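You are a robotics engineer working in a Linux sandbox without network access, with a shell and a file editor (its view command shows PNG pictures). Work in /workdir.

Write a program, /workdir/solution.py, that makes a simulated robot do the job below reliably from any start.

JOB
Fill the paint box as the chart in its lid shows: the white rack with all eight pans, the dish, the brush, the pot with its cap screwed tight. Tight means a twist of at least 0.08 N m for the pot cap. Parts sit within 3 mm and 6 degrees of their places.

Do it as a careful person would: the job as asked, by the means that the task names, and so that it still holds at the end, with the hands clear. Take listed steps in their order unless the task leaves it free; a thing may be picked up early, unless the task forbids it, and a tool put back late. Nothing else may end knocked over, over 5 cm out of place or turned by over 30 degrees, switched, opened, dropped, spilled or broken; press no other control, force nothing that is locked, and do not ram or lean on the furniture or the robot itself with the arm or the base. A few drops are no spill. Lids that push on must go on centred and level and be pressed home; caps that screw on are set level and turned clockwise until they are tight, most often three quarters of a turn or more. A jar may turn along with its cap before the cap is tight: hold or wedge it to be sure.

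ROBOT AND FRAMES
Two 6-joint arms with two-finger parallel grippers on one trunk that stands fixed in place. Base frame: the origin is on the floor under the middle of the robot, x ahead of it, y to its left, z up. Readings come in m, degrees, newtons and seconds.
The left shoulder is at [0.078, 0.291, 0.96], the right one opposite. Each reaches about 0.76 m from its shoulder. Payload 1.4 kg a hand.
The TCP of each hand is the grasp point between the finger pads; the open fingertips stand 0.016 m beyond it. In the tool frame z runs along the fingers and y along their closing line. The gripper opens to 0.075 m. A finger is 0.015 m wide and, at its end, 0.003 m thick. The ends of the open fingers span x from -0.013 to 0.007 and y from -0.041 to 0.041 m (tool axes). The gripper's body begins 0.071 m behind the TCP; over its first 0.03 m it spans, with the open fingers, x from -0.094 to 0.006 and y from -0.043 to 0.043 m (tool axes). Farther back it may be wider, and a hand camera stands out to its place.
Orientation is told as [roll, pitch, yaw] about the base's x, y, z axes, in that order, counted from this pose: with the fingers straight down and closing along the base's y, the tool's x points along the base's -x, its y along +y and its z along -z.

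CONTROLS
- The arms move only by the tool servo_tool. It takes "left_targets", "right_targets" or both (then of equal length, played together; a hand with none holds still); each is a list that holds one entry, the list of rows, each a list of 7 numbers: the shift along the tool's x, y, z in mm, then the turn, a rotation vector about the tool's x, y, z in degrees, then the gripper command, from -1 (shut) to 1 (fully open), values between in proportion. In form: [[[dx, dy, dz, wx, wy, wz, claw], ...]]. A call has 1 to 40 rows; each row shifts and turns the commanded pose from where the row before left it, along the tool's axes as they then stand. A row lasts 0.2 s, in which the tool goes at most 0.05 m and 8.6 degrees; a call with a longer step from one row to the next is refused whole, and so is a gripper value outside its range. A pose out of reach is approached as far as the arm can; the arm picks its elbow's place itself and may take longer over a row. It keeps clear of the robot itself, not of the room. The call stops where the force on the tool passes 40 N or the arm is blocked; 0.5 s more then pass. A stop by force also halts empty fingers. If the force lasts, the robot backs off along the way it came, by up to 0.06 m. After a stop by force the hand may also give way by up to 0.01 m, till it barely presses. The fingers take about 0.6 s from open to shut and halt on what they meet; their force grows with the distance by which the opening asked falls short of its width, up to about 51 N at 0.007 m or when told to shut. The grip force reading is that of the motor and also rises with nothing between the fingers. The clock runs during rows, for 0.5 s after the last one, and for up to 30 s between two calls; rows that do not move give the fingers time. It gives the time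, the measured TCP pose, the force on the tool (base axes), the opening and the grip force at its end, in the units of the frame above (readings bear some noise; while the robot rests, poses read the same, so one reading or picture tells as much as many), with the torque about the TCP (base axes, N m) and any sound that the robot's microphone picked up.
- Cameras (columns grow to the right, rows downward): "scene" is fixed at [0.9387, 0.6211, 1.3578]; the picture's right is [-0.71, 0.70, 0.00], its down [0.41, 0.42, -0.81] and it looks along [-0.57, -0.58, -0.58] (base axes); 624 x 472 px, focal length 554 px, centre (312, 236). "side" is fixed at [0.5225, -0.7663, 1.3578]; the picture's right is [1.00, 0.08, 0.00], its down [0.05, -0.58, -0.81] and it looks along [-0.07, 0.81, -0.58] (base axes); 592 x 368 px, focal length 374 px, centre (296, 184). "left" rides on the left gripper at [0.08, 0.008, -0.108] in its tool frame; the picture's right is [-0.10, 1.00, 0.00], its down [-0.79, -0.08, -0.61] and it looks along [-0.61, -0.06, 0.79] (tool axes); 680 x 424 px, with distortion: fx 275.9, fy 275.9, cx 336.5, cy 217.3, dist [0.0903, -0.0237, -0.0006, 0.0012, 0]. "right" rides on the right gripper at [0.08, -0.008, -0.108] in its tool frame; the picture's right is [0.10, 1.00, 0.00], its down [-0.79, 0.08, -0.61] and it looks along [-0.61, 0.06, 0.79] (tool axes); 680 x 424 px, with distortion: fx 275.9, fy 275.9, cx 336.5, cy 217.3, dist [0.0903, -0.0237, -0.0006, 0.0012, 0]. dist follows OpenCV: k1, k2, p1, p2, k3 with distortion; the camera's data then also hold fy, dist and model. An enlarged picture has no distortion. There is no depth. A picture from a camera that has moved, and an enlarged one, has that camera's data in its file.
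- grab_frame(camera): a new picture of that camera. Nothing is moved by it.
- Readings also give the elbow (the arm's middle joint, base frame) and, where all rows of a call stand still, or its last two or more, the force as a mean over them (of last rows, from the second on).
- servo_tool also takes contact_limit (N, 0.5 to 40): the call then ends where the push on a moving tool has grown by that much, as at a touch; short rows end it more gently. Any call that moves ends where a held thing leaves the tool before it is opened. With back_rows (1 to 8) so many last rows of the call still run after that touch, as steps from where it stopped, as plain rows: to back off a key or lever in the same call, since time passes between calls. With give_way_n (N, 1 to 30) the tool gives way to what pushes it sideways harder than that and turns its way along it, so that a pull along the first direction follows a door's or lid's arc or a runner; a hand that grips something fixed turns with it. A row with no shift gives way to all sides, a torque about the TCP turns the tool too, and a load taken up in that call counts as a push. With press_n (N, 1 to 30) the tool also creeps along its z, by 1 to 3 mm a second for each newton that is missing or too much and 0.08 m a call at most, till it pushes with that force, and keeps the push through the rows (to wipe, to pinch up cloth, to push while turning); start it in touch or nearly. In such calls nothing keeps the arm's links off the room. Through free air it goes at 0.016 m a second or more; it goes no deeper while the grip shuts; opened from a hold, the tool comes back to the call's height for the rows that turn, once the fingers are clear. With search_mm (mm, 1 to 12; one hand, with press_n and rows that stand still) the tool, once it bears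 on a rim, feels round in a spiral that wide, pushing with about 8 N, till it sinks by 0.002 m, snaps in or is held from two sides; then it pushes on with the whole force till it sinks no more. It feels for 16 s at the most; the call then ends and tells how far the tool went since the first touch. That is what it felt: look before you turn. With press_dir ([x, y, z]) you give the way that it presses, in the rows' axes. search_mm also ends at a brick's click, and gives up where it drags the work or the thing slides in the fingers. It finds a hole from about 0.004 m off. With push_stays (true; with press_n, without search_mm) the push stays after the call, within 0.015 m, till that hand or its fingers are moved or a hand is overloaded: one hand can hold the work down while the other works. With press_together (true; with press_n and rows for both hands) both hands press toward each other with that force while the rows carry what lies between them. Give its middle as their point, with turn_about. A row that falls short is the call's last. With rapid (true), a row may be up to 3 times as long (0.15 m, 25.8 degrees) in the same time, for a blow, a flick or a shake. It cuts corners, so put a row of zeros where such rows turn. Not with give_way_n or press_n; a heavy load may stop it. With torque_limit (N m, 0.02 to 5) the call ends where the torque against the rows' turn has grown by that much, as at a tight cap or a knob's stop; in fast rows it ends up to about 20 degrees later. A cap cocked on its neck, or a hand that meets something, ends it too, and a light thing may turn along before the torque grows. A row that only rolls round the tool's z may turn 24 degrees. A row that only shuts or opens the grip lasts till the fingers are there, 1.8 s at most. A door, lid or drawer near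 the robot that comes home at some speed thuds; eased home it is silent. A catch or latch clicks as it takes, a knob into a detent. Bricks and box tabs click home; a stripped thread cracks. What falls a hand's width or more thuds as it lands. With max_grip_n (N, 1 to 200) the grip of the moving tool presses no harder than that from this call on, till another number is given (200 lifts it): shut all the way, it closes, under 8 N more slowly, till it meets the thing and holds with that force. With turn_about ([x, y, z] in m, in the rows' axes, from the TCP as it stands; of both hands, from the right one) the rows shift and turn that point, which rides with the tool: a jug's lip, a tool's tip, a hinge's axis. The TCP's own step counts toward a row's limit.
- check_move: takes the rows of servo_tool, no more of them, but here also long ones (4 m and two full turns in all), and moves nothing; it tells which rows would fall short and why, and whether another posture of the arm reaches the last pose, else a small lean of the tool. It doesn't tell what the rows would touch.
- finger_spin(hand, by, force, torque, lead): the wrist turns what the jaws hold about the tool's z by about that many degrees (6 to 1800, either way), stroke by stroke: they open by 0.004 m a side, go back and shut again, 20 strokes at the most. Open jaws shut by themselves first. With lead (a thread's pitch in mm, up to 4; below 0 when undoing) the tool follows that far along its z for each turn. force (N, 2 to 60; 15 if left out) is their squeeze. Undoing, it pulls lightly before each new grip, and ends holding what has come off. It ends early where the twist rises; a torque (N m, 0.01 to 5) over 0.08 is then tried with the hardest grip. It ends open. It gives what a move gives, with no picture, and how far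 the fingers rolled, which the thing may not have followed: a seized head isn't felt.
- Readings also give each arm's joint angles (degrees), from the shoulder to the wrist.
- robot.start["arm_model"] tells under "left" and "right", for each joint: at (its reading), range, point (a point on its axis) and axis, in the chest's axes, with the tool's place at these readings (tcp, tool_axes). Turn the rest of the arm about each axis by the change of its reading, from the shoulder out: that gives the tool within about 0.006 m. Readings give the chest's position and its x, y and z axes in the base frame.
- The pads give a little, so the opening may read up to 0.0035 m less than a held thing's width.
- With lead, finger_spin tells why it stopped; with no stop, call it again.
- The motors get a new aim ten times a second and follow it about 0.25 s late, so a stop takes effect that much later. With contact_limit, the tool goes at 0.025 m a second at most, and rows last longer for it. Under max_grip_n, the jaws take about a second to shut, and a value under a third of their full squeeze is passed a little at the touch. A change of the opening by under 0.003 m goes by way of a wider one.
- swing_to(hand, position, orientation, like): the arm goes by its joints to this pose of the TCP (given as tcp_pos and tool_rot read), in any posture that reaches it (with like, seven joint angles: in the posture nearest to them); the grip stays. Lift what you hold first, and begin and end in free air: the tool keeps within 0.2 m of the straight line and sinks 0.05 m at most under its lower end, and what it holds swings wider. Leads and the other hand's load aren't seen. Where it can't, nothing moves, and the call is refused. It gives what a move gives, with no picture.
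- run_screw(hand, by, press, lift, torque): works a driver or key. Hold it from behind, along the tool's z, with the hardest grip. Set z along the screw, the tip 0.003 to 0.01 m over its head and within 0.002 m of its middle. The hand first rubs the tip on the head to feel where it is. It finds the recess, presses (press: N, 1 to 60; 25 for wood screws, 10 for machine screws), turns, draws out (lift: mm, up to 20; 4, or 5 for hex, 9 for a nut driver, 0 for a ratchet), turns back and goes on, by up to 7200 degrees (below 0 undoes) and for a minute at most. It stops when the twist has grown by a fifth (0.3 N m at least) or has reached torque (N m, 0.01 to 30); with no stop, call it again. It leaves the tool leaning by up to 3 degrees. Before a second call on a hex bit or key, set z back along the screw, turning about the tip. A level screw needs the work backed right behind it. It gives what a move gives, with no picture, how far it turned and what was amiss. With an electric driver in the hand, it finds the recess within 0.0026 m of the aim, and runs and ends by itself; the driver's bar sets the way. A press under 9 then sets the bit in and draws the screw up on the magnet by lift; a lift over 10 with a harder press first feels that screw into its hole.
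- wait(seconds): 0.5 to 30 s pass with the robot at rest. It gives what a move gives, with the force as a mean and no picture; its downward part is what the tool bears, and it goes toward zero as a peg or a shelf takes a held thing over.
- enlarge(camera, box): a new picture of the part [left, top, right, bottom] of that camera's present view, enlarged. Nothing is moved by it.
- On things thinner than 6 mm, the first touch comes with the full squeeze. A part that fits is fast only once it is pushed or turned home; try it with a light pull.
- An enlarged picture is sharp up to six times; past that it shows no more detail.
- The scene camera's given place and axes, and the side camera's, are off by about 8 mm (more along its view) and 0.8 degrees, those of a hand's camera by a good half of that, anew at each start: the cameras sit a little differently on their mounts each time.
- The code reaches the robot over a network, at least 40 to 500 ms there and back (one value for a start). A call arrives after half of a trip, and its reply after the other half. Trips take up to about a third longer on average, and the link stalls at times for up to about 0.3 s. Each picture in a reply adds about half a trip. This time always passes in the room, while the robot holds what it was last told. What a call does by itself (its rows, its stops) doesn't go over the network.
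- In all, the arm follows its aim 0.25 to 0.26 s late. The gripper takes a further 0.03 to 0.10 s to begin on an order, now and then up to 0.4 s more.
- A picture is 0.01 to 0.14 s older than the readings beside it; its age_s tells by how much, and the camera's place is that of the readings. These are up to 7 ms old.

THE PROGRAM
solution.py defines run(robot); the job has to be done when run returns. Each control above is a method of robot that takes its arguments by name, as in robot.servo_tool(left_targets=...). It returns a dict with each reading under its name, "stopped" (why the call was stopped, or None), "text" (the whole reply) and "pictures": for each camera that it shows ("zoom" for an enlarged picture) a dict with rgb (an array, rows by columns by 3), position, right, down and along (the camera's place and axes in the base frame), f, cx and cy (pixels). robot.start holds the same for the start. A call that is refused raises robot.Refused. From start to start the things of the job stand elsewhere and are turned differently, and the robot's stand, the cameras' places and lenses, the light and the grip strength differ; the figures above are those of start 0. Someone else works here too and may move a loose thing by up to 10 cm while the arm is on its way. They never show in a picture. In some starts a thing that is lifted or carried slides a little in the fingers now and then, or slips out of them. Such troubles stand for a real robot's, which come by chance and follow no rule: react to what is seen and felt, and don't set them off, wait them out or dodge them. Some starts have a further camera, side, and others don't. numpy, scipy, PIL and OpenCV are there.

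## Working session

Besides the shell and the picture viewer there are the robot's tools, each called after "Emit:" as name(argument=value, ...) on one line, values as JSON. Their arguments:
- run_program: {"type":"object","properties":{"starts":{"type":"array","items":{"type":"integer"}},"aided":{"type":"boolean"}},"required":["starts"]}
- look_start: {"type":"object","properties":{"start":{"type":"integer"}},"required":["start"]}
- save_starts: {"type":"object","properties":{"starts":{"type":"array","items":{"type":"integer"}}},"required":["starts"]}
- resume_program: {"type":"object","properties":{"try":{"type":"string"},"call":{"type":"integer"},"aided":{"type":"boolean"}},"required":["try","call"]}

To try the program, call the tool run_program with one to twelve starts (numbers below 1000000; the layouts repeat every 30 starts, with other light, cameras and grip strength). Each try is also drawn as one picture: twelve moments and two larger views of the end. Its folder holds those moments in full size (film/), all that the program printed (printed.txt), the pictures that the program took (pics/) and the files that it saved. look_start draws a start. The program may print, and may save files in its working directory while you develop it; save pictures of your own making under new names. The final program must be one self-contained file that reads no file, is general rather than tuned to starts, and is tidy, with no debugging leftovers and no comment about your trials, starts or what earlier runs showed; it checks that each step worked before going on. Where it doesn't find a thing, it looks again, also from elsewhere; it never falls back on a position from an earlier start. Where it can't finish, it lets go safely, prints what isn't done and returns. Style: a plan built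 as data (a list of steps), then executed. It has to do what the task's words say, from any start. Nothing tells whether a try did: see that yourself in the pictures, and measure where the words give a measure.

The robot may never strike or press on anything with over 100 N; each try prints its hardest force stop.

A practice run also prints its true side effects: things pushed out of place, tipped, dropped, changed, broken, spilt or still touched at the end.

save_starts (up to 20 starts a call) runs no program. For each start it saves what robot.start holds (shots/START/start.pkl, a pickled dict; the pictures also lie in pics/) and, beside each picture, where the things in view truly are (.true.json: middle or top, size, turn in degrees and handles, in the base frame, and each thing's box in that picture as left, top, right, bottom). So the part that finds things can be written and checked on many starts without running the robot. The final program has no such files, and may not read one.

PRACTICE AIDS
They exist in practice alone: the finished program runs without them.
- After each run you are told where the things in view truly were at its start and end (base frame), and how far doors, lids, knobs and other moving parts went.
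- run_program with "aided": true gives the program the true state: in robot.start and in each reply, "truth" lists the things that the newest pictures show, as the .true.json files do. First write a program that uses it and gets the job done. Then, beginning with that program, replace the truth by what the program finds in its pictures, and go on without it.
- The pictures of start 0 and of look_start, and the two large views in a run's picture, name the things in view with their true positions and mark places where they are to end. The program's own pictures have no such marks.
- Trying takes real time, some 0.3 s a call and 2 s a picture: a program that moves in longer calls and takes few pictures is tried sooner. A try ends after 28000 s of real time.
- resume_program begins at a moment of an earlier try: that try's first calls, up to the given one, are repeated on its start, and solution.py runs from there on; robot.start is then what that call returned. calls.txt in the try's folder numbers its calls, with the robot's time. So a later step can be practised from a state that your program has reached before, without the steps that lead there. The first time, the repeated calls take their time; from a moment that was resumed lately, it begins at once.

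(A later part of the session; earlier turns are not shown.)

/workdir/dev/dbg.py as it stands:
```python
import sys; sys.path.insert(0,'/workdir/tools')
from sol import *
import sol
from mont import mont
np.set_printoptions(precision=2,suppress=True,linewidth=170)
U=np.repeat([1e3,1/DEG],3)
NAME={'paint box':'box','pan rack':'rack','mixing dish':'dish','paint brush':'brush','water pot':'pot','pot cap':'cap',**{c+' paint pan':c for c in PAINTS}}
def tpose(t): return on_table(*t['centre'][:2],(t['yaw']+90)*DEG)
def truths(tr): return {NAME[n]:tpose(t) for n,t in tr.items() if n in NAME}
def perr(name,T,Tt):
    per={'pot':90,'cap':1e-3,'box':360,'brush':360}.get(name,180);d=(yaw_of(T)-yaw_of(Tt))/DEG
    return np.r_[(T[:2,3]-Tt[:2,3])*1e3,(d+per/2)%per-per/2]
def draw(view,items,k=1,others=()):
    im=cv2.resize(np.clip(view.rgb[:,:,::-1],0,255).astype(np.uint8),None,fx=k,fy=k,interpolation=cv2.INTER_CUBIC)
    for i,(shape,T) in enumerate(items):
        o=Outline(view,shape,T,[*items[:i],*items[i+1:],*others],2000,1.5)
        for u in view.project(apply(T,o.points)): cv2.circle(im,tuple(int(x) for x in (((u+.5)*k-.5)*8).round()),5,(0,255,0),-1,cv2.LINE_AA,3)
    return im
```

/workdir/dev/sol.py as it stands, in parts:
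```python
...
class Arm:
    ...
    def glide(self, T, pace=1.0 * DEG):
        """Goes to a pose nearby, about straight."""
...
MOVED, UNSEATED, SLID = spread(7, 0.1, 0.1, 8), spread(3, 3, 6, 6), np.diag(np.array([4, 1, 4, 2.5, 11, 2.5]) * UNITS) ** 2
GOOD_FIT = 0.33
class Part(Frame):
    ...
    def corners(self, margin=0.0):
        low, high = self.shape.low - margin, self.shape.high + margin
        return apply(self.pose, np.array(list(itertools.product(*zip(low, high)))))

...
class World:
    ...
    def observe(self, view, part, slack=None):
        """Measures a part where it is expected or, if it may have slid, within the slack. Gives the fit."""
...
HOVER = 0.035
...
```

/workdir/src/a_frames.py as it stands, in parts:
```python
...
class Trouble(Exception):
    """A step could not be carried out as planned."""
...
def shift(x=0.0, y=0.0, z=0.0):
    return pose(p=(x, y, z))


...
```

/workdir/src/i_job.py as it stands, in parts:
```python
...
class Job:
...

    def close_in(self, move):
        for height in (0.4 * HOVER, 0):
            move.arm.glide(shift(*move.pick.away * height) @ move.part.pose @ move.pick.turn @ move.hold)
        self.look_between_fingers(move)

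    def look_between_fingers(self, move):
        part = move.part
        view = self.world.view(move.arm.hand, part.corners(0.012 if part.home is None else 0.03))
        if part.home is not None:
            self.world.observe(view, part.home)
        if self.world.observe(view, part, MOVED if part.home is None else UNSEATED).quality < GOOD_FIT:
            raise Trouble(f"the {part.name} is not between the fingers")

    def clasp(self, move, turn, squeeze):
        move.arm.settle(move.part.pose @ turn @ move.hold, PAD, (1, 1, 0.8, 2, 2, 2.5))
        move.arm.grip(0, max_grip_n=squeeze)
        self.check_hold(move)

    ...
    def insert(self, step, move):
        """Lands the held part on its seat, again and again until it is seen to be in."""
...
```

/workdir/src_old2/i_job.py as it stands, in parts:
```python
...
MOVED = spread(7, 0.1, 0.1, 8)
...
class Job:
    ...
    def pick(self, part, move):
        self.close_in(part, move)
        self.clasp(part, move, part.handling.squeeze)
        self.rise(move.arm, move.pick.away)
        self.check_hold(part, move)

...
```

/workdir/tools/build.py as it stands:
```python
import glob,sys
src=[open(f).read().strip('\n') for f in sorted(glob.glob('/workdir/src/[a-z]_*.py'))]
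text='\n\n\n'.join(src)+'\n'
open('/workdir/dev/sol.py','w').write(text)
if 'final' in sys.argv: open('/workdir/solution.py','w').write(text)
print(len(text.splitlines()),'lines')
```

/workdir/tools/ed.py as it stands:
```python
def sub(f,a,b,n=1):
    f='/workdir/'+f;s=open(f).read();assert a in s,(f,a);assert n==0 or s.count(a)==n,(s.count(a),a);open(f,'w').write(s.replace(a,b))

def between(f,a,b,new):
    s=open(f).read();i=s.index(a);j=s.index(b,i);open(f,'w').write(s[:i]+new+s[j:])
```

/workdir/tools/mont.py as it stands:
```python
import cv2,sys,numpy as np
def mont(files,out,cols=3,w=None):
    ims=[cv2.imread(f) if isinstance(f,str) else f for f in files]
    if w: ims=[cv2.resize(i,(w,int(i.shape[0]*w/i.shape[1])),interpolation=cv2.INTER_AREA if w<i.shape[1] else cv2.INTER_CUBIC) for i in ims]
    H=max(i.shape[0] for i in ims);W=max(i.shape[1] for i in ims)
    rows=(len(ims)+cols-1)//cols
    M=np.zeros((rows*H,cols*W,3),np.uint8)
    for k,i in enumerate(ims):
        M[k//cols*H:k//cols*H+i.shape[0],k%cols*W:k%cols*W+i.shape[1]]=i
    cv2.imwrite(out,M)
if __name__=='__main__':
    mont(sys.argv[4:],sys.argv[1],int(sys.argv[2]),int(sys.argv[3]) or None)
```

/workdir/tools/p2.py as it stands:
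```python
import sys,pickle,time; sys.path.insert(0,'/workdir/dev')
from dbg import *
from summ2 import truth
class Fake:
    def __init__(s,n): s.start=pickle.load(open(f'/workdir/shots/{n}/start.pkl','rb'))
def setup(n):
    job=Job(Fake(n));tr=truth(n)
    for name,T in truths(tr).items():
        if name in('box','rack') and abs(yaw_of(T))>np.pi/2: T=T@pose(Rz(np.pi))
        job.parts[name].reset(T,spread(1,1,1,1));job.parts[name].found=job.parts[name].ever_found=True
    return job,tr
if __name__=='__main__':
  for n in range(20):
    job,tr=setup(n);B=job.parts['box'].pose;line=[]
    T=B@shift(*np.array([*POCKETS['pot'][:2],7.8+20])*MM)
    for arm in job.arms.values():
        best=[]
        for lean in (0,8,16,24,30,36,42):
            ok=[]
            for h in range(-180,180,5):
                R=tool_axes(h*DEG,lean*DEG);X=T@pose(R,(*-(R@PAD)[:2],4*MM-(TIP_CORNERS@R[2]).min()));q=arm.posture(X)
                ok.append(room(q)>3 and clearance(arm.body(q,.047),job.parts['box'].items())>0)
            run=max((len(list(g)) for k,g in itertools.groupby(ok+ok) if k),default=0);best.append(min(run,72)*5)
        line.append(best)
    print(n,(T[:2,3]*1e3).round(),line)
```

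```bash
cd /workdir && sed -n 260,480p src/i_job.py
```

```text
    def check_seats(self, view, parts):
        """Takes back the seat of each part that a view shows to be off it, also when enlarged."""
        for part in parts:
            if not (self.seems_seated(view, part, part.seat)
                    or self.seems_seated(self.world.view(view.name, part.corners(0.03)), part, part.seat)):
                part.seat = None

    # ---- screwing

    def stroke(self, move, usual):
        """Turns the hand clockwise round the cap, as far as it goes or until the cap holds firm.

        Gives the twists felt, the postures passed, and whether the cap held firm.
        """
        arm, start, middle, width = move.arm, move.arm.tool.pose, move.part.pose[:3, 3], move.arm.width
        angles = np.arange(0, move.place.sweep + DEG, 5 * DEG)
        postures = [arm.posture(shift(*middle - UP * PITCH * a / (2 * np.pi)) @ pose(Rz(-a)) @ shift(*-middle) @ start) for a in angles]
        if min(map(room, postures)) < -0.5:
            raise Trouble(f"the {arm.hand} arm cannot turn the {move.part.name}")
        lean_in, twists, firm = arm.strain(-2 * UP * self.holds(move), apply(inverse(start), middle)), [], False
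        aims = [q + arm.trail(q) * np.tanh((q - last) / (0.3 * DEG)) + lean_in for last, q in zip(postures, postures[1:])]
        while 3 * len(twists) < len(aims) and not firm:
            twists.append(arm.send(aims[3 * len(twists):][:3])[f"{arm.hand}_torque"][2])
            firm = usual is not None and (twists[-1] - usual[len(twists) - 1] > TIGHT or abs(arm.width - width) > SLIP)
        arm.send([arm.q + TWITCH, arm.q])
        return twists, postures[:3 * len(twists) + 1], firm

    def wind(self, step, move, usual):
        """Makes one stroke, lets go, turns back and looks how far the cap has come."""
        twists, postures, firm = self.stroke(move, usual)
        depth = self.depth(step) + self.holds(move) * PITCH * (len(twists) - firm) * 15 / 360
        self.release(move, 0.8)
        move.part.reset(shift(z=-min(depth, THREAD_DEPTH)) @ step.seat @ move.place.turn, spread(0.3, 1, 0.7, 0.1), self.parts[step.home])
        move.arm.follow([*postures[:0:-3], postures[0]])
        self.look_between_fingers(move)
        return twists, firm

    def screw(self, step, move):
        """Turns the cap stroke by stroke, until it is down and has held firm twice in a row.

        A first stroke with open fingers shows what twist the joints take by themselves.
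        """
        felt, firm_strokes = [self.wind(step, move, None)[0]], 0
        for _ in range(round(1200 * DEG / move.place.sweep)):
            self.clasp(move, np.eye(4), TURNING_SQUEEZE)
            twists, firm = self.wind(step, move, np.median(felt[:5], axis=0))
            felt, firm_strokes = (felt, firm_strokes + 1) if firm else (felt + [twists], 0)
            if firm_strokes > 1 and self.depth(step) > 0.7 * THREAD_DEPTH:
                return self.leave(move, shift(z=-THREAD_DEPTH) @ step.seat @ move.place.turn, 0.8)
        raise Trouble(f"the {move.part.name} does not get tight")

    def depth(self, step):
        """How far a cap has gone down its thread."""
        return step.seat[2, 3] - self.parts[step.part].local[2, 3]

    def on_thread(self, step):
        part, home = self.parts[step.part], self.parts[step.home]
        return (step.screwed and part.home is home and np.linalg.norm(part.local[:2, 3]) < 2 * MM
                and self.depth(step) > -MM and part.local[2, 2] > np.cos(5 * DEG))

    def screw_on(self, step):
        """Takes a cap that is on its thread with the grasp that turns it best, and screws it tight."""
        part = self.parts[step.part]
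        part.local = shift(z=-self.depth(step)) @ step.seat
        places = places_of(self.world, part, step, self.grudges)
        move = self.move = best_move(part, places, places)
        if move is None:
            raise Trouble(f"no grasp can turn the {part.name}")
        with self.grudges.blaming("place", move):
            if self.approach(move):
                self.close_in(move)
                self.screw(step, move)

    # ---- the steps

    def put(self, step):
        """Carries out a step, with whatever moves have to come first."""
        part, home = self.parts[step.part], self.parts[step.home]
        for _ in range(8):
            self.find(part, home)
            if self.on_thread(step):
                return self.screw_on(step)
            move = self.move = choose_move(self.world, part, step, self.grudges)
            with self.grudges.blaming("pick", move):
                if not (self.approach(move) and home.known):
                    continue
                self.take(move)
            if move.spot is not None:
                self.set_down(move)
                continue
            move = self.move = self.carry(step, move)
            with self.grudges.blaming("place", move):
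                self.insert(step, move)
                if not step.screwed:
                    return self.leave(move, step.seat @ move.place.turn, 0)
                self.wind(step, move, None)
                self.rise(move.arm, move.place.away)
        raise Trouble(f"the {part.name} does not get nearer to its place")

    def put_aside(self, move):
        """Sets a held part down on a free spot of the table."""
        part, arm = move.part, move.arm
        self.rise(arm)
        for T in itertools.islice(free_spots(self.world, part, part.pose[:3, 3]), 250):
            places = stances(self.world, part, T, part.handling.turns, 0.6, [(arm, move.grasp)])
            if places:
                return self.set_down(move._replace(place=places[arm, move.grasp], spot=T))

    def lower(self, move):
        """Brings a held part straight down onto whatever is under it."""
        part, arm = move.part, move.arm
        obstacles = self.world.obstacles(part, *self.world.riders(part))
        points = np.vstack([np.pad(apply(part.pose, part.skin), ((0, 0), (0, 1)), constant_values=MM), arm.body(arm.q, arm.width)])
        drop = next(drop for drop in itertools.count(0, 2 * MM) if clearance(points - [0, 0, drop + 2 * MM, 0], obstacles) < 0.5)
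        arm.glide(shift(z=-drop) @ arm.tool.pose)

    def recover(self):
        """Leaves the hand empty and clear of the work after a step has failed."""
        move, self.move = self.move, None
        if move is None:
            return
        part, arm = move.part, move.arm
        for put_down in (self.put_aside, self.lower):
            with contextlib.suppress(Trouble):
                if part.held and self.holds(move) and part.name != "box":
                    put_down(move)
        with contextlib.suppress(Trouble):
            if arm.opening == 0:
                self.release(move, 1)
        if part.held:
            part.rest()
            part.found = False
        with contextlib.suppress(Trouble):
            if arm.tool.pose[2, 3] < TABLE + 0.07:
                self.rise(arm)
            self.review(self.world.view(arm.hand))

    def done(self, step):
        part = self.parts[step.part]
        return part.seat is not None and part.found

    def next_step(self, plan):
        """The first step that is still open; among the pans, one that has failed lets the others go first."""
        waiting = [step for step in plan if not self.done(step) and self.failures[step.part] < ATTEMPTS]
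        alike = [step for step in waiting if step.home == waiting[0].home == "rack"] or waiting[:1]
        return min(alike, key=lambda step: self.failures[step.part] // 2, default=None)

    def attempt(self, action, *arguments):
        try:
            action(*arguments)
        except Trouble as trouble:
            print(f"Trouble: {trouble}.")
            self.recover()

    def work_through(self, plan):
        while step := self.next_step(plan):
            self.attempt(self.put, step)
            self.failures[step.part] += not self.done(step)

    def put_box_back(self):
        """Drags the box back if it has been dragged far."""
        box = self.parts["box"]
        for _ in range(3):
            if slide_length(self.box_dragged) > 0.03:
                self.find(box)
                spots = [nudge(box.pose, -share * self.box_dragged * [1, 1, 0, 0, 0, 1]) for share in (0.85, 0.7)]
                move = self.move = move_to_spot(self.world, box, picks_of(self.world, box, self.grudges), spots, None)
                if move and self.approach(move):
                    with self.grudges.blaming("pick", move):
                        self.take(move)
                    self.set_down(move)

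    def inspect(self, plan):
        """Looks at everything that has been seated once more, from both sides."""
        for arm in self.arms.values():
            with contextlib.suppress(Trouble):
                self.make_way_for(arm)
                arm.opening = FULL_WIDTH
                middle = self.parts["box"].pose[:3, 3]
                self.station(arm, (middle[0] - 0.06, SIDE[arm.hand] * middle[1] + 0.06, 0.93, -10, 25))
                view = self.world.view(arm.hand)
                self.review(view, [self.parts["box"]])
                self.check_seats(view, [self.parts[step.part] for step in plan if self.done(step) and self.parts[step.part].known])

    def withdraw(self):
        self.recover()
        for arm in self.arms.values():
            with contextlib.suppress(Trouble):
                self.station(arm, PARKED)

    def carry_out(self, plan):
        for _ in range(3):
            self.work_through(plan)
            self.attempt(self.put_box_back)
            self.inspect(plan)
            if all(map(self.done, plan)):
                return
            self.failures.clear()


def run(robot):
    job, plan = Job(robot), make_plan(PAINTS)
    try:
        job.get_bearings()
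        if not job.world.chart():
            raise Trouble("the chart in the lid is not to be seen")
        plan = make_plan(job.world.chart())
        job.carry_out(plan)
    except (Trouble, robot.Refused) as trouble:
        print(f"Trouble: {trouble}.")
    finally:
        job.withdraw()
        missing = [step.part for step in plan if not job.done(step)]
        print("Not done: " + ", ".join(missing) if missing else "The box is filled and the cap is tight.")
```

```bash
cd /workdir && python tools/build.py && cat dev/tr.py && time python tools/p3.py 12 5 16 2>&1 | tail -40
```

```text
2045 lines
"""dev: wraps the job with logging"""
import sys,time,traceback,os
from dbg import *
from rec import Rec
class T: pass
INV={b:a for a,b in NAME.items()}
def install(robot,pics=True):
    G=T();G.robot=robot;G.n=0;G.job=None
    os.makedirs('dbg',exist_ok=True)
    def clock():
        for n,k,r in robot.log[::-1]:
            if 'clock' in r: return r['clock']
    def P(*a): print('[%d %.0f]'%(len(robot.log)-1,clock()),*a,file=G.f,flush=True)
    G.P=P;G.f=open('trace.txt','w')
    def wrap(cls,name,after=None,before=None):
        o=getattr(cls,name)
        def f(self,*a,**k):
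            if before: before(self,*a,**k)
            r=o(self,*a,**k)
            if after: after(self,r,*a,**k)
            return r
        setattr(cls,name,f)
    def lean(m): return np.arccos(-m.hold[2,2])/DEG*np.sign(LEANS[m.grasp%len(LEANS)]+1e-6)
    def terr(part):
        t=robot.truth.get(INV.get(part.name))
        return '' if not t else 'err %s z %.3f tilt %s'%(perr(part.name,part.pose,tpose(t)).round(1),t['centre'][2],t['tilt'])
    wrap(Job,'approach',before=lambda s,m:P('PICK',m.part.name,m.arm.hand,'w',m.grip.width,'lean %.0f cost %.1f %.1f'%(lean(m),m.pick.cost,m.place.cost),'spot' if m.spot is not None else '','q',(m.arm.posture(m.part.pose@m.pick.turn@m.hold)/DEG).round()),
        after=lambda s,r,m:P(' approached',r,terr(m.part)))
    wrap(Job,'take',after=lambda s,r,m:P(' held w %.1f'%(m.arm.width*1e3),'in hand',offset(m.part.local,inverse(m.hold))*U))
    def tru(part,home,seat):
        if INV[part.name] not in robot.truth or INV[home.name] not in robot.truth: return ''
        R=robot.truth[INV[home.name]];t=robot.truth[INV[part.name]];Th=tpose(R);Th[2,3]=R['foot_top_z'][0]
        per={'pot':90,'rack':180}.get(home.name,360)*DEG;d=yaw_of(home.pose)-yaw_of(Th);Th=Th@pose(Rz(np.round(d/per)*per))
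        p=apply(inverse(Th),np.array(t['centre']))-seat[:3,3];p[2]-=part.shape.middle[2]
        return 'true %s yaw %.0f tilt %s'%((p*1e3).round(1),t['yaw']-R['yaw'],t['tilt'])
    G.tru=tru
    def off(part,home,seat): return (offset(inverse(home.pose)@part.pose,seat)*U).round(1)
    wrap(Job,'sight',after=lambda s,r,m,home,seat:P('  sight',off(m.part,home,seat),'q',G.q[-2:],tru(m.part,home,seat)))
    def cs(s,r,view,parts):
        for p in parts:
            st=[x for x in G.plan if x.part==p.name][0]
            P(' SEAT' if p.seat is not None else ' UNSEATED',p.name,G.fits.get(p.name),off(p,p.home,p.seat)if p.seat is not None else '',tru(p,p.home,st.seat))
    wrap(Job,'check_seats',after=cs)
    def wb(s,plan): G.plan=plan
    wrap(Job,'work_through',before=wb)
    wrap(Job,'recover',before=lambda s:sys.exc_info()[1] and P('TROUBLE',sys.exc_info()[1]))
    wrap(Job,'set_down',before=lambda s,m:P(' set down at',m.spot[:2,3]*1e3,round(yaw_of(m.spot)/DEG)),after=lambda s,r,m:P(' set',m.part.pose[:2,3]*1e3,terr(m.part)))
    wrap(Job,'wind',after=lambda s,r,st,m,u:P('   LOG %.1f'%(s.depth(st)/MM),r,tru(m.part,s.parts['pot'],st.seat)))
    wrap(Frame,'surprise',after=lambda s,r,*a:P('   surprise %.1f'%r))
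    wrap(Arm,'glide',after=lambda s,r,X,*a,**k:np.abs(s.error(X,PAD)[:3]).max()>.003 and P('  glide err',(s.error(X,PAD)*U).round(1)))
    G.nud=0
    def nb(s,c): G.nud+=1
    wrap(Arm,'nudge_joints',before=nb)
    def sa(s,r,X,p,t): (G.nud>4 or np.abs(s.error(X,p)*U/t).max()>1) and P('  settle',G.nud,(s.error(X,p)*U).round(1));G.nud=0
    wrap(Arm,'settle',after=sa)
    def pb(s,*a,**k): G.T0=s.tool.pose
    wrap(Arm,'press',before=pb,after=lambda s,r,*a,**k:P('  press moved',(offset(s.tool.pose@shift(*PAD),G.T0@shift(*PAD))*U).round(1),'F',robot.log[-2][2].get(s.hand+'_wrist_force')))
    def snd(s,r,*a,**k):
        x={k:v for k,v in r.items() if 'sound' in k or 'hear' in k}
        if x: P('   SOUND',x)
    wrap(Arm,'send',after=snd)
    def tb(s,v,p): G.was=p.found
    wrap(World,'track',before=tb,after=lambda s,r,v,p:(not p.found or not p.small and p.handling and 'q0.' in G.fits.get(p.name,'') and float(G.fits[p.name][1:5])<.5 and float(G.fits[p.name][-4:])>.3) and P('   LOST' if not p.found else '   weak',p.name,G.fits[p.name],terr(p)))
    G.q=[];G.view=None;G.fits={}
    def oa(s,r,view,part,*a):
        G.q.append(float(round(r.quality,2)));G.fits[part.name]='q%.2f c%.2f s%.2f'%(r.quality,r.colours,r.shown)
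        if r.quality<GOOD_FIT and r.shown>.5: P('   poor',part.name,'%.2f %.2f'%(r.quality,r.shown))
    wrap(World,'observe',after=oa)
    def db(s,v,p,*a): G.before=p.local
    wrap(World,'detect',before=db,after=lambda s,r,view,part,*a:np.abs(part.local-G.before).max()>1e-9 and P('   found',part.name,(part.pose[:2,3]*1e3).round(),terr(part)))
    def flush():
        if G.view and pics:
            v,n=G.view;w=G.job.world;v.T=v.camera.pose
            cv2.imwrite('dbg/%04d.jpg'%n,draw(v,w.items()+w.hands(),1),[1,80])
        G.view=None
    G.flush=flush
    def va(s,r,*a,**k): G.view=(r,len(robot.log)-1)
    wrap(World,'view',before=lambda *a,**k:flush(),after=va)
    wrap(Arm,'send',before=lambda *a,**k:flush())
    def ji(s,r,*a): G.job=s
    wrap(Job,'__init__',after=ji)
    return G
def main(robot,body,pics=True):
    robot=Rec(robot);G=install(robot,pics);t0=time.process_time()
    try: body(robot,G)
    except Exception: traceback.print_exc(file=G.f);print(traceback.format_exc()[-300:])
    G.flush();G.P('cpu %.0f'%(time.process_time()-t0));robot.save()
    if G.job:
        t=G.job.world.table;cv2.imwrite('table.png',np.dstack([np.isnan(t.covered)*120,t.known*120,np.nan_to_num(t.covered)*255]).astype(np.uint8)[::-1,::-1])
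12  pin:l19/42(17) pur:l19/36(10) red:l19/24(9) blu:l19/30(7) ora:l19/24(10) gre:l19/30(9) yel:l30/42(16)@0.48,0.18 yel:l19/24(9) bla:l19/36(8) rac:l11/30(15)@0.47,-0.03 rac:r11/36(9) dis:r36/46(19) bru:r12/8(5) pot:r40/36(8) cap:r37/36s75(11) 7s
5  pin:l19/42(18) pur:l19/36(10) red:l19/24(10) blu:l19/30(8) ora:l19/24(9) gre:l19/36(9) yel:l19/24(9) bla:l19/36(9) rac:l11/30(16)@0.47,-0.00 rac:r11/36(9) dis:r36/24(10)@0.48,-0.21 dis:r46/24(6) bru:r12/8(5) pot:r40/50(12) cap:r37/36s75(10) 7s
16  pin:l30/8(4) pur:l30/0(4) red:l30/8(5) blu:l19/8(4) ora:l30/8(5) gre:l19/16(5) yel:l30/16(5) bla:l19/8(4) rac:l11/24(7) dis:r36/30(7) bru:r12/8(4) pot:l40/8(4) box:r7/16(15)@0.47,0.08[-30.  60.  10.] cap:r37/36s75(11) 15s
real	0m31.702s
user	0m32.702s
sys	0m0.237s
```

Emit:
run_program(starts=[72,43,44,45], aided=true)

```text
start 72: the program ran to its end; ended at 1034 s after 567 calls; force stops 0; side effects: none; picture: runs/020_start72/film.png
truly, at the start (base frame, m): paint box middle [0.59, -0.102, 0.773], turned -94.0 degrees; pan rack middle [0.623, 0.182, 0.774], turned -89.0 degrees; yellow paint pan middle [0.685, 0.188, 0.768], turned 156.0 degrees; orange paint pan middle [0.573, 0.165, 0.768], turned -169.0 degrees; red paint pan middle [0.474, 0.199, 0.768], turned -144.0 degrees; pink paint pan middle [0.493, 0.144, 0.768], turned 87.0 degrees; purple paint pan middle [0.536, 0.076, 0.768], turned -170.0 degrees; blue paint pan middle [0.464, 0.093, 0.768], turned 27.0 degrees; green paint pan middle [0.455, 0.003, 0.768], turned 137.0 degrees; black paint pan middle [0.475, -0.093, 0.768], turned -108.0 degrees; mixing dish middle [0.758, -0.355, 0.768], turned 147.0 degrees; water pot middle [0.56, -0.432, 0.774], turned 32.0 degrees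; paint brush middle [0.468, -0.357, 0.766], turned -98.0 degrees; pot cap middle [0.652, -0.353, 0.766], turned -19.0 degrees; paint box lid middle [0.702, -0.109, 0.836], turned to 110.0 degrees (shut 0.0, open 110.0)
truly, at the end (base frame, m): paint box middle [0.579, -0.076, 0.773], turned -96.0 degrees; pan rack middle [0.619, -0.081, 0.782], turned -96.0 degrees; yellow paint pan middle [0.628, 0.016, 0.78], turned 84.0 degrees; orange paint pan middle [0.626, -0.01, 0.78], turned -96.0 degrees; red paint pan middle [0.623, -0.035, 0.78], turned -96.0 degrees; pink paint pan middle [0.621, -0.061, 0.78], turned 84.0 degrees; purple paint pan middle [0.617, -0.101, 0.78], turned -96.0 degrees; blue paint pan middle [0.615, -0.127, 0.78], turned 84.0 degrees; green paint pan middle [0.612, -0.152, 0.78], turned 84.0 degrees; black paint pan middle [0.61, -0.177, 0.78], turned -96.0 degrees; mixing dish middle [0.568, -0.106, 0.776], turned -96.0 degrees; water pot middle [0.567, 0.01, 0.782], turned 84.0 degrees; paint brush middle [0.529, -0.101, 0.782], turned -96.0 degrees; pot cap middle [0.567, 0.01, 0.794], turned 39.0 degrees; gold star middle [0.54, -0.54, 0.782], turned -91.0 degrees; cross beam middle [0.51, -0.685, 0.765], turned -86.0 degrees
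truly, parts that move: paint box lid turns from 0 (shut) to 110 (open) degrees: 110 at the start, 110 to 110 on the way, 110 at the end
Trouble: no way to bring the pink to its place.
Trouble: no way to bring the pink to its place.
The box is filled and the cap is tight.

start 43: the program ran to its end; ended at 1108 s after 507 calls; force stops 0; side effects: none; picture: runs/020_start43/film.png
truly, at the start (base frame, m): paint box middle [0.503, 0.023, 0.773], turned -91.0 degrees; pan rack middle [0.52, 0.335, 0.774], turned -87.0 degrees; yellow paint pan middle [0.405, 0.316, 0.768], turned 44.0 degrees; orange paint pan middle [0.436, 0.194, 0.768], turned 27.0 degrees; red paint pan middle [0.444, 0.399, 0.768], turned -173.0 degrees; pink paint pan middle [0.343, 0.117, 0.768], turned -18.0 degrees; purple paint pan middle [0.364, 0.17, 0.768], turned 136.0 degrees; blue paint pan middle [0.458, 0.335, 0.768], turned 23.0 degrees; green paint pan middle [0.442, 0.247, 0.768], turned -156.0 degrees; black paint pan middle [0.709, 0.252, 0.768], turned 4.0 degrees; mixing dish middle [0.596, -0.199, 0.768], turned -13.0 degrees; water pot middle [0.357, -0.234, 0.774], turned -155.0 degrees; paint brush middle [0.453, -0.254, 0.766], turned -106.0 degrees; pot cap middle [0.365, -0.102, 0.766], turned 29.0 degrees; paint box lid middle [0.615, 0.022, 0.836], turned to 110.0 degrees (shut 0.0, open 110.0); gold star middle [0.44, -0.39, 0.782], turned -91.0 degrees
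truly, at the end (base frame, m): paint box middle [0.503, 0.023, 0.773], turned -91.0 degrees; pan rack middle [0.543, 0.023, 0.782], turned -91.0 degrees; yellow paint pan middle [0.544, 0.12, 0.78], turned 89.0 degrees; orange paint pan middle [0.544, 0.094, 0.78], turned 89.0 degrees; red paint pan middle [0.543, 0.069, 0.78], turned -91.0 degrees; pink paint pan middle [0.543, 0.043, 0.78], turned 89.0 degrees; purple paint pan middle [0.543, 0.002, 0.78], turned 89.0 degrees; blue paint pan middle [0.542, -0.023, 0.78], turned -91.0 degrees; green paint pan middle [0.542, -0.049, 0.78], turned 89.0 degrees; black paint pan middle [0.709, 0.252, 0.768], turned 4.0 degrees; mixing dish middle [0.494, -0.007, 0.776], turned 89.0 degrees; water pot middle [0.483, 0.109, 0.782], turned -91.0 degrees; paint brush middle [0.455, -0.006, 0.782], turned -91.0 degrees; pot cap middle [0.483, 0.109, 0.795], turned 109.0 degrees; gold star middle [0.44, -0.39, 0.782], turned -91.0 degrees; cross beam middle [0.41, -0.535, 0.765], turned -86.0 degrees
truly, parts that move: paint box lid turns from 0 (shut) to 110 (open) degrees: 110 at the start, 110 to 110 on the way, 110 at the end
Trouble: the black is not between the fingers.
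Trouble: the black is not between the fingers.
Trouble: the black is not between the fingers.
Trouble: the black is not between the fingers.
Trouble: the black is not between the fingers.
Trouble: the black is not between the fingers.
Trouble: the black is not between the fingers.
Trouble: the black is not between the fingers.
Trouble: the black is not between the fingers.
Not done: black

start 44: the program ran to its end; ended at 997 s after 507 calls; force stops 0; side effects: none; picture: runs/020_start44/film.png
truly, at the start (base frame, m): paint box middle [0.545, -0.13, 0.773], turned -90.0 degrees; pan rack middle [0.603, 0.163, 0.774], turned -86.0 degrees; yellow paint pan middle [0.525, 0.216, 0.768], turned 32.0 degrees; orange paint pan middle [0.426, 0.113, 0.768], turned -165.0 degrees; red paint pan middle [0.48, 0.256, 0.768], turned 179.0 degrees; pink paint pan middle [0.432, 0.004, 0.768], turned 37.0 degrees; purple paint pan middle [0.441, 0.211, 0.768], turned -168.0 degrees; blue paint pan middle [0.53, 0.096, 0.768], turned -60.0 degrees; green paint pan middle [0.481, 0.182, 0.768], turned -13.0 degrees; black paint pan middle [0.417, -0.077, 0.768], turned 29.0 degrees; mixing dish middle [0.547, -0.409, 0.768], turned -35.0 degrees; water pot middle [0.429, -0.202, 0.774], turned -22.0 degrees; paint brush middle [0.463, -0.367, 0.766], turned -91.0 degrees; pot cap middle [0.391, -0.28, 0.766], turned 20.0 degrees; paint box lid middle [0.657, -0.13, 0.836], turned to 110.0 degrees (shut 0.0, open 110.0)
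truly, at the end (base frame, m): paint box middle [0.545, -0.13, 0.773], turned -90.0 degrees; pan rack middle [0.585, -0.13, 0.782], turned -90.0 degrees; yellow paint pan middle [0.585, -0.033, 0.78], turned 90.0 degrees; orange paint pan middle [0.585, -0.059, 0.78], turned -90.0 degrees; red paint pan middle [0.585, -0.084, 0.78], turned -90.0 degrees; pink paint pan middle [0.585, -0.11, 0.78], turned 90.0 degrees; purple paint pan middle [0.585, -0.151, 0.78], turned -90.0 degrees; blue paint pan middle [0.585, -0.176, 0.78], turned -90.0 degrees; green paint pan middle [0.585, -0.202, 0.78], turned 90.0 degrees; black paint pan middle [0.585, -0.227, 0.78], turned 90.0 degrees; mixing dish middle [0.537, -0.16, 0.776], turned -90.0 degrees; water pot middle [0.524, -0.045, 0.782], turned 0.0 degrees; paint brush middle [0.496, -0.16, 0.782], turned 90.0 degrees; pot cap middle [0.524, -0.045, 0.794], turned 81.0 degrees; gold star middle [0.49, -0.54, 0.782], turned -91.0 degrees; cross beam middle [0.46, -0.685, 0.765], turned -86.0 degrees
truly, parts that move: paint box lid turns from 0 (shut) to 110 (open) degrees: 110 at the start, 110 to 110 on the way, 110 at the end
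Trouble: no way to bring the pink to its place.
Trouble: no way to bring the pink to its place.
The box is filled and the cap is tight.

start 45: the program ran to its end; ended at 871 s after 472 calls; force stops 0; side effects: none; picture: runs/020_start45/film.png
truly, at the start (base frame, m): paint box middle [0.499, -0.007, 0.773], turned -88.0 degrees; pan rack middle [0.551, 0.297, 0.774], turned -82.0 degrees; yellow paint pan middle [0.439, 0.215, 0.768], turned -99.0 degrees; orange paint pan middle [0.476, 0.162, 0.768], turned -137.0 degrees; red paint pan middle [0.38, 0.041, 0.768], turned -141.0 degrees; pink paint pan middle [0.375, 0.208, 0.768], turned 31.0 degrees; purple paint pan middle [0.474, 0.284, 0.768], turned 0.0 degrees; blue paint pan middle [0.358, 0.361, 0.768], turned 94.0 degrees; green paint pan middle [0.358, 0.157, 0.768], turned -57.0 degrees; black paint pan middle [0.379, -0.012, 0.768], turned -81.0 degrees; mixing dish middle [0.657, -0.303, 0.768], turned 127.0 degrees; water pot middle [0.361, -0.183, 0.774], turned -97.0 degrees; paint brush middle [0.482, -0.239, 0.766], turned -111.0 degrees; pot cap middle [0.378, -0.106, 0.766], turned -154.0 degrees; paint box lid middle [0.612, -0.002, 0.836], turned to 110.0 degrees (shut 0.0, open 110.0); folded glasses middle [0.628, 0.17, 0.781], turned -86.0 degrees
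truly, at the end (base frame, m): paint box middle [0.499, -0.006, 0.773], turned -88.0 degrees; pan rack middle [0.538, -0.005, 0.782], turned -88.0 degrees; yellow paint pan middle [0.535, 0.093, 0.78], turned -88.0 degrees; orange paint pan middle [0.535, 0.067, 0.78], turned -88.0 degrees; red paint pan middle [0.536, 0.042, 0.78], turned -88.0 degrees; pink paint pan middle [0.538, 0.016, 0.78], turned -88.0 degrees; purple paint pan middle [0.539, -0.025, 0.78], turned -88.0 degrees; blue paint pan middle [0.54, -0.05, 0.78], turned 92.0 degrees; green paint pan middle [0.541, -0.076, 0.78], turned -88.0 degrees; black paint pan middle [0.541, -0.102, 0.78], turned -88.0 degrees; mixing dish middle [0.492, -0.037, 0.776], turned 92.0 degrees; water pot middle [0.475, 0.078, 0.782], turned 1.0 degrees; paint brush middle [0.452, -0.038, 0.782], turned -88.0 degrees; pot cap middle [0.475, 0.078, 0.794], turned -87.0 degrees; gold star middle [0.44, -0.44, 0.782], turned -91.0 degrees; cross beam middle [0.41, -0.585, 0.765], turned -86.0 degrees
truly, parts that move: paint box lid turns from 0 (shut) to 110 (open) degrees: 110 at the start, 110 to 110 on the way, 110 at the end
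The box is filled and the cap is tight.
```

```bash
cd /workdir; cat tools/tv.sh tools/tw.sh; grep -n -A8 'PICK black' runs/020_start43/trace.txt | cut -c1-200 | head -70
```

```text
#!/bin/bash
grep "PICK\|TROUB\|UNSEAT\|SOUND\|poor\|LOST\|weak\|set\b\|cpu\|found\|approached False" runs/$1/trace.txt | cut -c1-${2:-150}
#!/bin/bash
awk -F'[][ ]' -v a=$2 -v b=$3 '$2>=a && $2<=b' runs/$1/trace.txt | grep -v "surprise" | cut -c1-${4:-150}
86:[173 360] PICK black left w 30 lean 42 cost 4.4 3.8  q [ 6. 68. 51. 17. 97.  7.]
87-[175 367]  approached True err [-6.3  1.5  0.6] z 0.768 tilt 0
88-[176 370]   glide err [ 2.6  0.2  4.7 -0.1 -0.5  0.1]
89-[178 372]    poor black 0.22 1.00
90-[178 372] TROUBLE the black is not between the fingers
91:[180 376] PICK black left w 30 lean 42 cost 7.9 3.7  q [ 6. 68. 51. 18. 96.  7.]
92-[182 378]  approached True err [-6.   1.2  0.5] z 0.768 tilt 0
93-[183 381]   glide err [ 1.7 -0.6  6.   0.  -0.6 -0.1]
94-[185 384]    poor black 0.20 1.00
95-[185 384] TROUBLE the black is not between the fingers
96-[186 387]   glide err [ 1.6 -0.4  4.7 -0.1 -0.4 -0. ]
97:[187 387] PICK black left w 30 lean 42 cost 9.9 3.7  q [ 5. 68. 50. 18. 96.  7.]
98-[189 389]  approached True err [-5.9  1.3  0.4] z 0.768 tilt 0
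99-[190 392]   glide err [ 1.8 -0.   3.5  0.2 -0.5 -0.1]
100-[192 395]    poor black 0.22 1.00
101-[192 395] TROUBLE the black is not between the fingers
102-[194 398] PICK rack left w 23.3 lean 30 cost 3.0 3.6  q [-11.  51.  74.  57.  60. -98.]
103-[196 407]  approached True err [-4.1  1.1  0.3] z 0.774 tilt 0
104-[202 419]  held w 23.3 in hand [ 0.37 -0.02  0.76  0.01 -0.35  0.03]
105-[205 426]   sight [ 0.1  5.5 29.1 -0.9  0.8  0.3] q [0.82, 0.73] true [-0.6  4.7 28.2] yaw 1 tilt 2
--
220:[452 952] PICK black left w 30 lean 46 cost 8.9 3.6 spot q [ 6. 65. 60.  8. 97.  6.]
221-[455 969]  approached True err [-4.4  4.   0.3] z 0.768 tilt 0
222-[456 972]   glide err [ 2.1  0.4  3.8  0.  -0.5 -0.1]
223-[458 974]    poor black 0.22 1.00
224-[458 974] TROUBLE the black is not between the fingers
225:[460 978] PICK black left w 30 lean 46 cost 12.4 6.6  q [ 6. 64. 60.  8. 97.  6.]
226-[462 981]  approached True err [-4.8  3.7  0.2] z 0.768 tilt 0
227-[463 984]   glide err [ 2.3 -0.9  4.  -0.1 -0.6 -0.2]
228-[465 986]    poor black 0.14 1.00
229-[465 986] TROUBLE the black is not between the fingers
230:[467 989] PICK black left w 30 lean 46 cost 14.4 6.3  q [ 6. 64. 60.  7. 97.  6.]
231-[469 992]  approached True err [-5.   3.6  0.3] z 0.768 tilt 0
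232-[470 995]   glide err [ 3.2 -0.9  4.3  0.1 -0.7 -0.1]
233-[471 998]   glide err [ 2.2 -0.9  3.6  0.  -0.6 -0.1]
234-[472 998]    poor black 0.19 1.00
235-[472 998] TROUBLE the black is not between the fingers
236-[476 1009]    surprise 0.3
237-[476 1009]    surprise 0.5
238-[476 1009]    surprise 0.1
--
284:[479 1025] PICK black left w 30 lean 50 cost 14.5 4.4 spot q [ 6. 62. 68. -2. 97.  6.]
285-[482 1041]  approached True err [-5.1  3.8  0.4] z 0.768 tilt 0
286-[483 1044]   glide err [ 1.8 -1.1  4.6  0.  -0.5 -0.1]
287-[485 1046]    poor black 0.20 1.00
288-[485 1046] TROUBLE the black is not between the fingers
289:[487 1049] PICK black left w 30 lean 42 cost 17.5 3.2 spot q [ 5. 68. 51. 17. 96.  6.]
290-[489 1054]  approached True err [-5.   3.5  0.2] z 0.768 tilt 0
291-[490 1056]   glide err [ 2.5 -0.5  4.6 -0.  -0.5 -0.1]
292-[492 1058]    poor black 0.24 1.00
293-[492 1058] TROUBLE the black is not between the fingers
294:[494 1062] PICK black left w 30 lean 50 cost 17.7 4.4 spot q [ 6. 62. 68. -1. 97.  6.]
295-[496 1066]  approached True err [-5.2  3.4  0.3] z 0.768 tilt 0
296-[498 1071]   glide err [ 1.6 -0.2  3.7 -0.  -0.5 -0.1]
297-[499 1071]    poor black 0.12 1.00
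298-[499 1071] TROUBLE the black is not between the fingers
299-[503 1083]    surprise 0.3
300-[503 1083]    surprise 0.4
301-[503 1083]    surprise 0.2
302-[503 1083]    surprise 0.2
```

```bash
cd /workdir && cat tools/im.py; ls runs/020_start43/dbg | sed -n 70,90p; python tools/im.py 020_start43 175 178 185 458
```

```text
"""im.py RUN n n n n -> /tmp/a.png"""
import sys,cv2,numpy as np,glob
sys.path.insert(0,'/workdir/tools')
from mont import mont
ims=[]
for a in sys.argv[1:]:
    if '_' in a: run=a;continue
    fs=sorted(glob.glob(f'/workdir/runs/{run}/dbg/*.jpg'));f=min(fs,key=lambda f:abs(int(f[-8:-4])-int(a)))
    im=cv2.resize(cv2.imread(f),(600,374));cv2.putText(im,run[4:]+' '+f[-8:-4],(5,18),0,.6,(255,255,255),2);ims.append(im)
mont(ims,'/tmp/a.png',2 if len(ims)<=4 else 3,600 if len(ims)<=4 else 500)
0196.jpg
0199.jpg
0204.jpg
0205.jpg
0208.jpg
0213.jpg
0216.jpg
0219.jpg
0222.jpg
0228.jpg
0229.jpg
0233.jpg
0242.jpg
0245.jpg
0247.jpg
0250.jpg
0255.jpg
0256.jpg
0259.jpg
0265.jpg
0268.jpg
```

View /tmp/a.png

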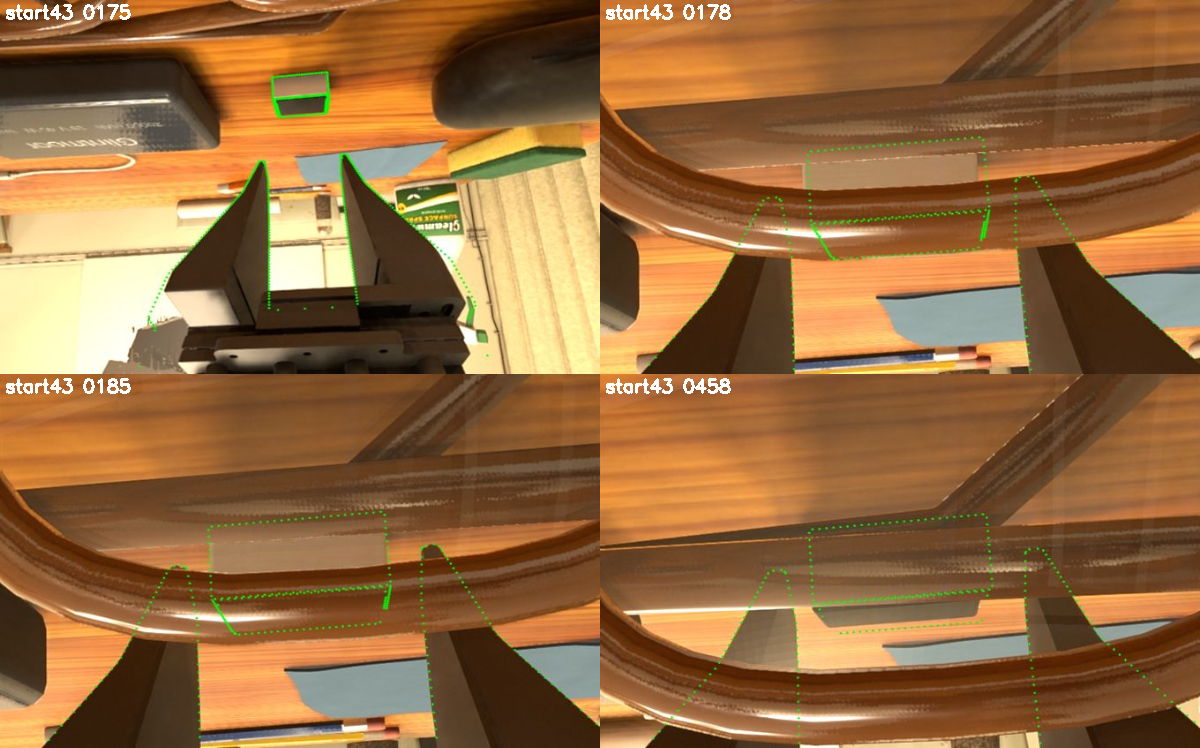

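```bash
cd /workdir && cat > /tmp/e.py <<'EOF'
import sys; sys.path.insert(0,'tools')
from ed import *
f='src/i_job.py'
between(f,"    def close_in(self, move):","    def clasp(",'''    def close_in(self, move):
        """Brings the open fingers round a part. If clutter hides it from there, the last sight of it has to do."""
        for height in (0.4 * HOVER, 0):
            move.arm.glide(shift(*move.pick.away * height) @ move.part.pose @ move.pick.turn @ move.hold)
        self.seen_between_fingers(move)

    def seen_between_fingers(self, move):
        part = move.part
        view = self.world.view(move.arm.hand, part.corners(0.012 if part.home is None else 0.03))
        if part.home is not None:
            self.world.observe(view, part.home)
        return self.world.observe(view, part, MOVED if part.home is None else UNSEATED).quality > GOOD_FIT

''')
sub(f,'''        self.look_between_fingers(move)
        return twists, firm''','''        if not self.seen_between_fingers(move):
            raise Trouble(f"the {move.part.name} is not between the fingers")
        return twists, firm''')
EOF
cat tools/ed.py; python /tmp/e.py && python tools/build.py && grep -n "between_fingers" src/*.py && sed -n '/def close_in/,/def check_hold/p' src/i_job.py
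```

```text
def sub(f,a,b,n=1):
    f='/workdir/'+f;s=open(f).read();assert a in s,(f,a);assert n==0 or s.count(a)==n,(s.count(a),a);open(f,'w').write(s.replace(a,b))

def between(f,a,b,new):
    s=open(f).read();i=s.index(a);j=s.index(b,i);open(f,'w').write(s[:i]+new+s[j:])
2046 lines
src/i_job.py:128:        self.seen_between_fingers(move)
src/i_job.py:130:    def seen_between_fingers(self, move):
src/i_job.py:294:        if not self.seen_between_fingers(move):
    def close_in(self, move):
        """Brings the open fingers round a part. If clutter hides it from there, the last sight of it has to do."""
        for height in (0.4 * HOVER, 0):
            move.arm.glide(shift(*move.pick.away * height) @ move.part.pose @ move.pick.turn @ move.hold)
        self.seen_between_fingers(move)

    def seen_between_fingers(self, move):
        part = move.part
        view = self.world.view(move.arm.hand, part.corners(0.012 if part.home is None else 0.03))
        if part.home is not None:
            self.world.observe(view, part.home)
        return self.world.observe(view, part, MOVED if part.home is None else UNSEATED).quality > GOOD_FIT

    def clasp(self, move, turn, squeeze):
        move.arm.settle(move.part.pose @ turn @ move.hold, PAD, (1, 1, 0.8, 2, 2, 2.5))
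        move.arm.grip(0, max_grip_n=squeeze)
        self.check_hold(move)

    @staticmethod
    def holds(move):
        return -4.5 < move.arm.width / MM - move.grip.width < 2.5

    def check_hold(self, move):
```

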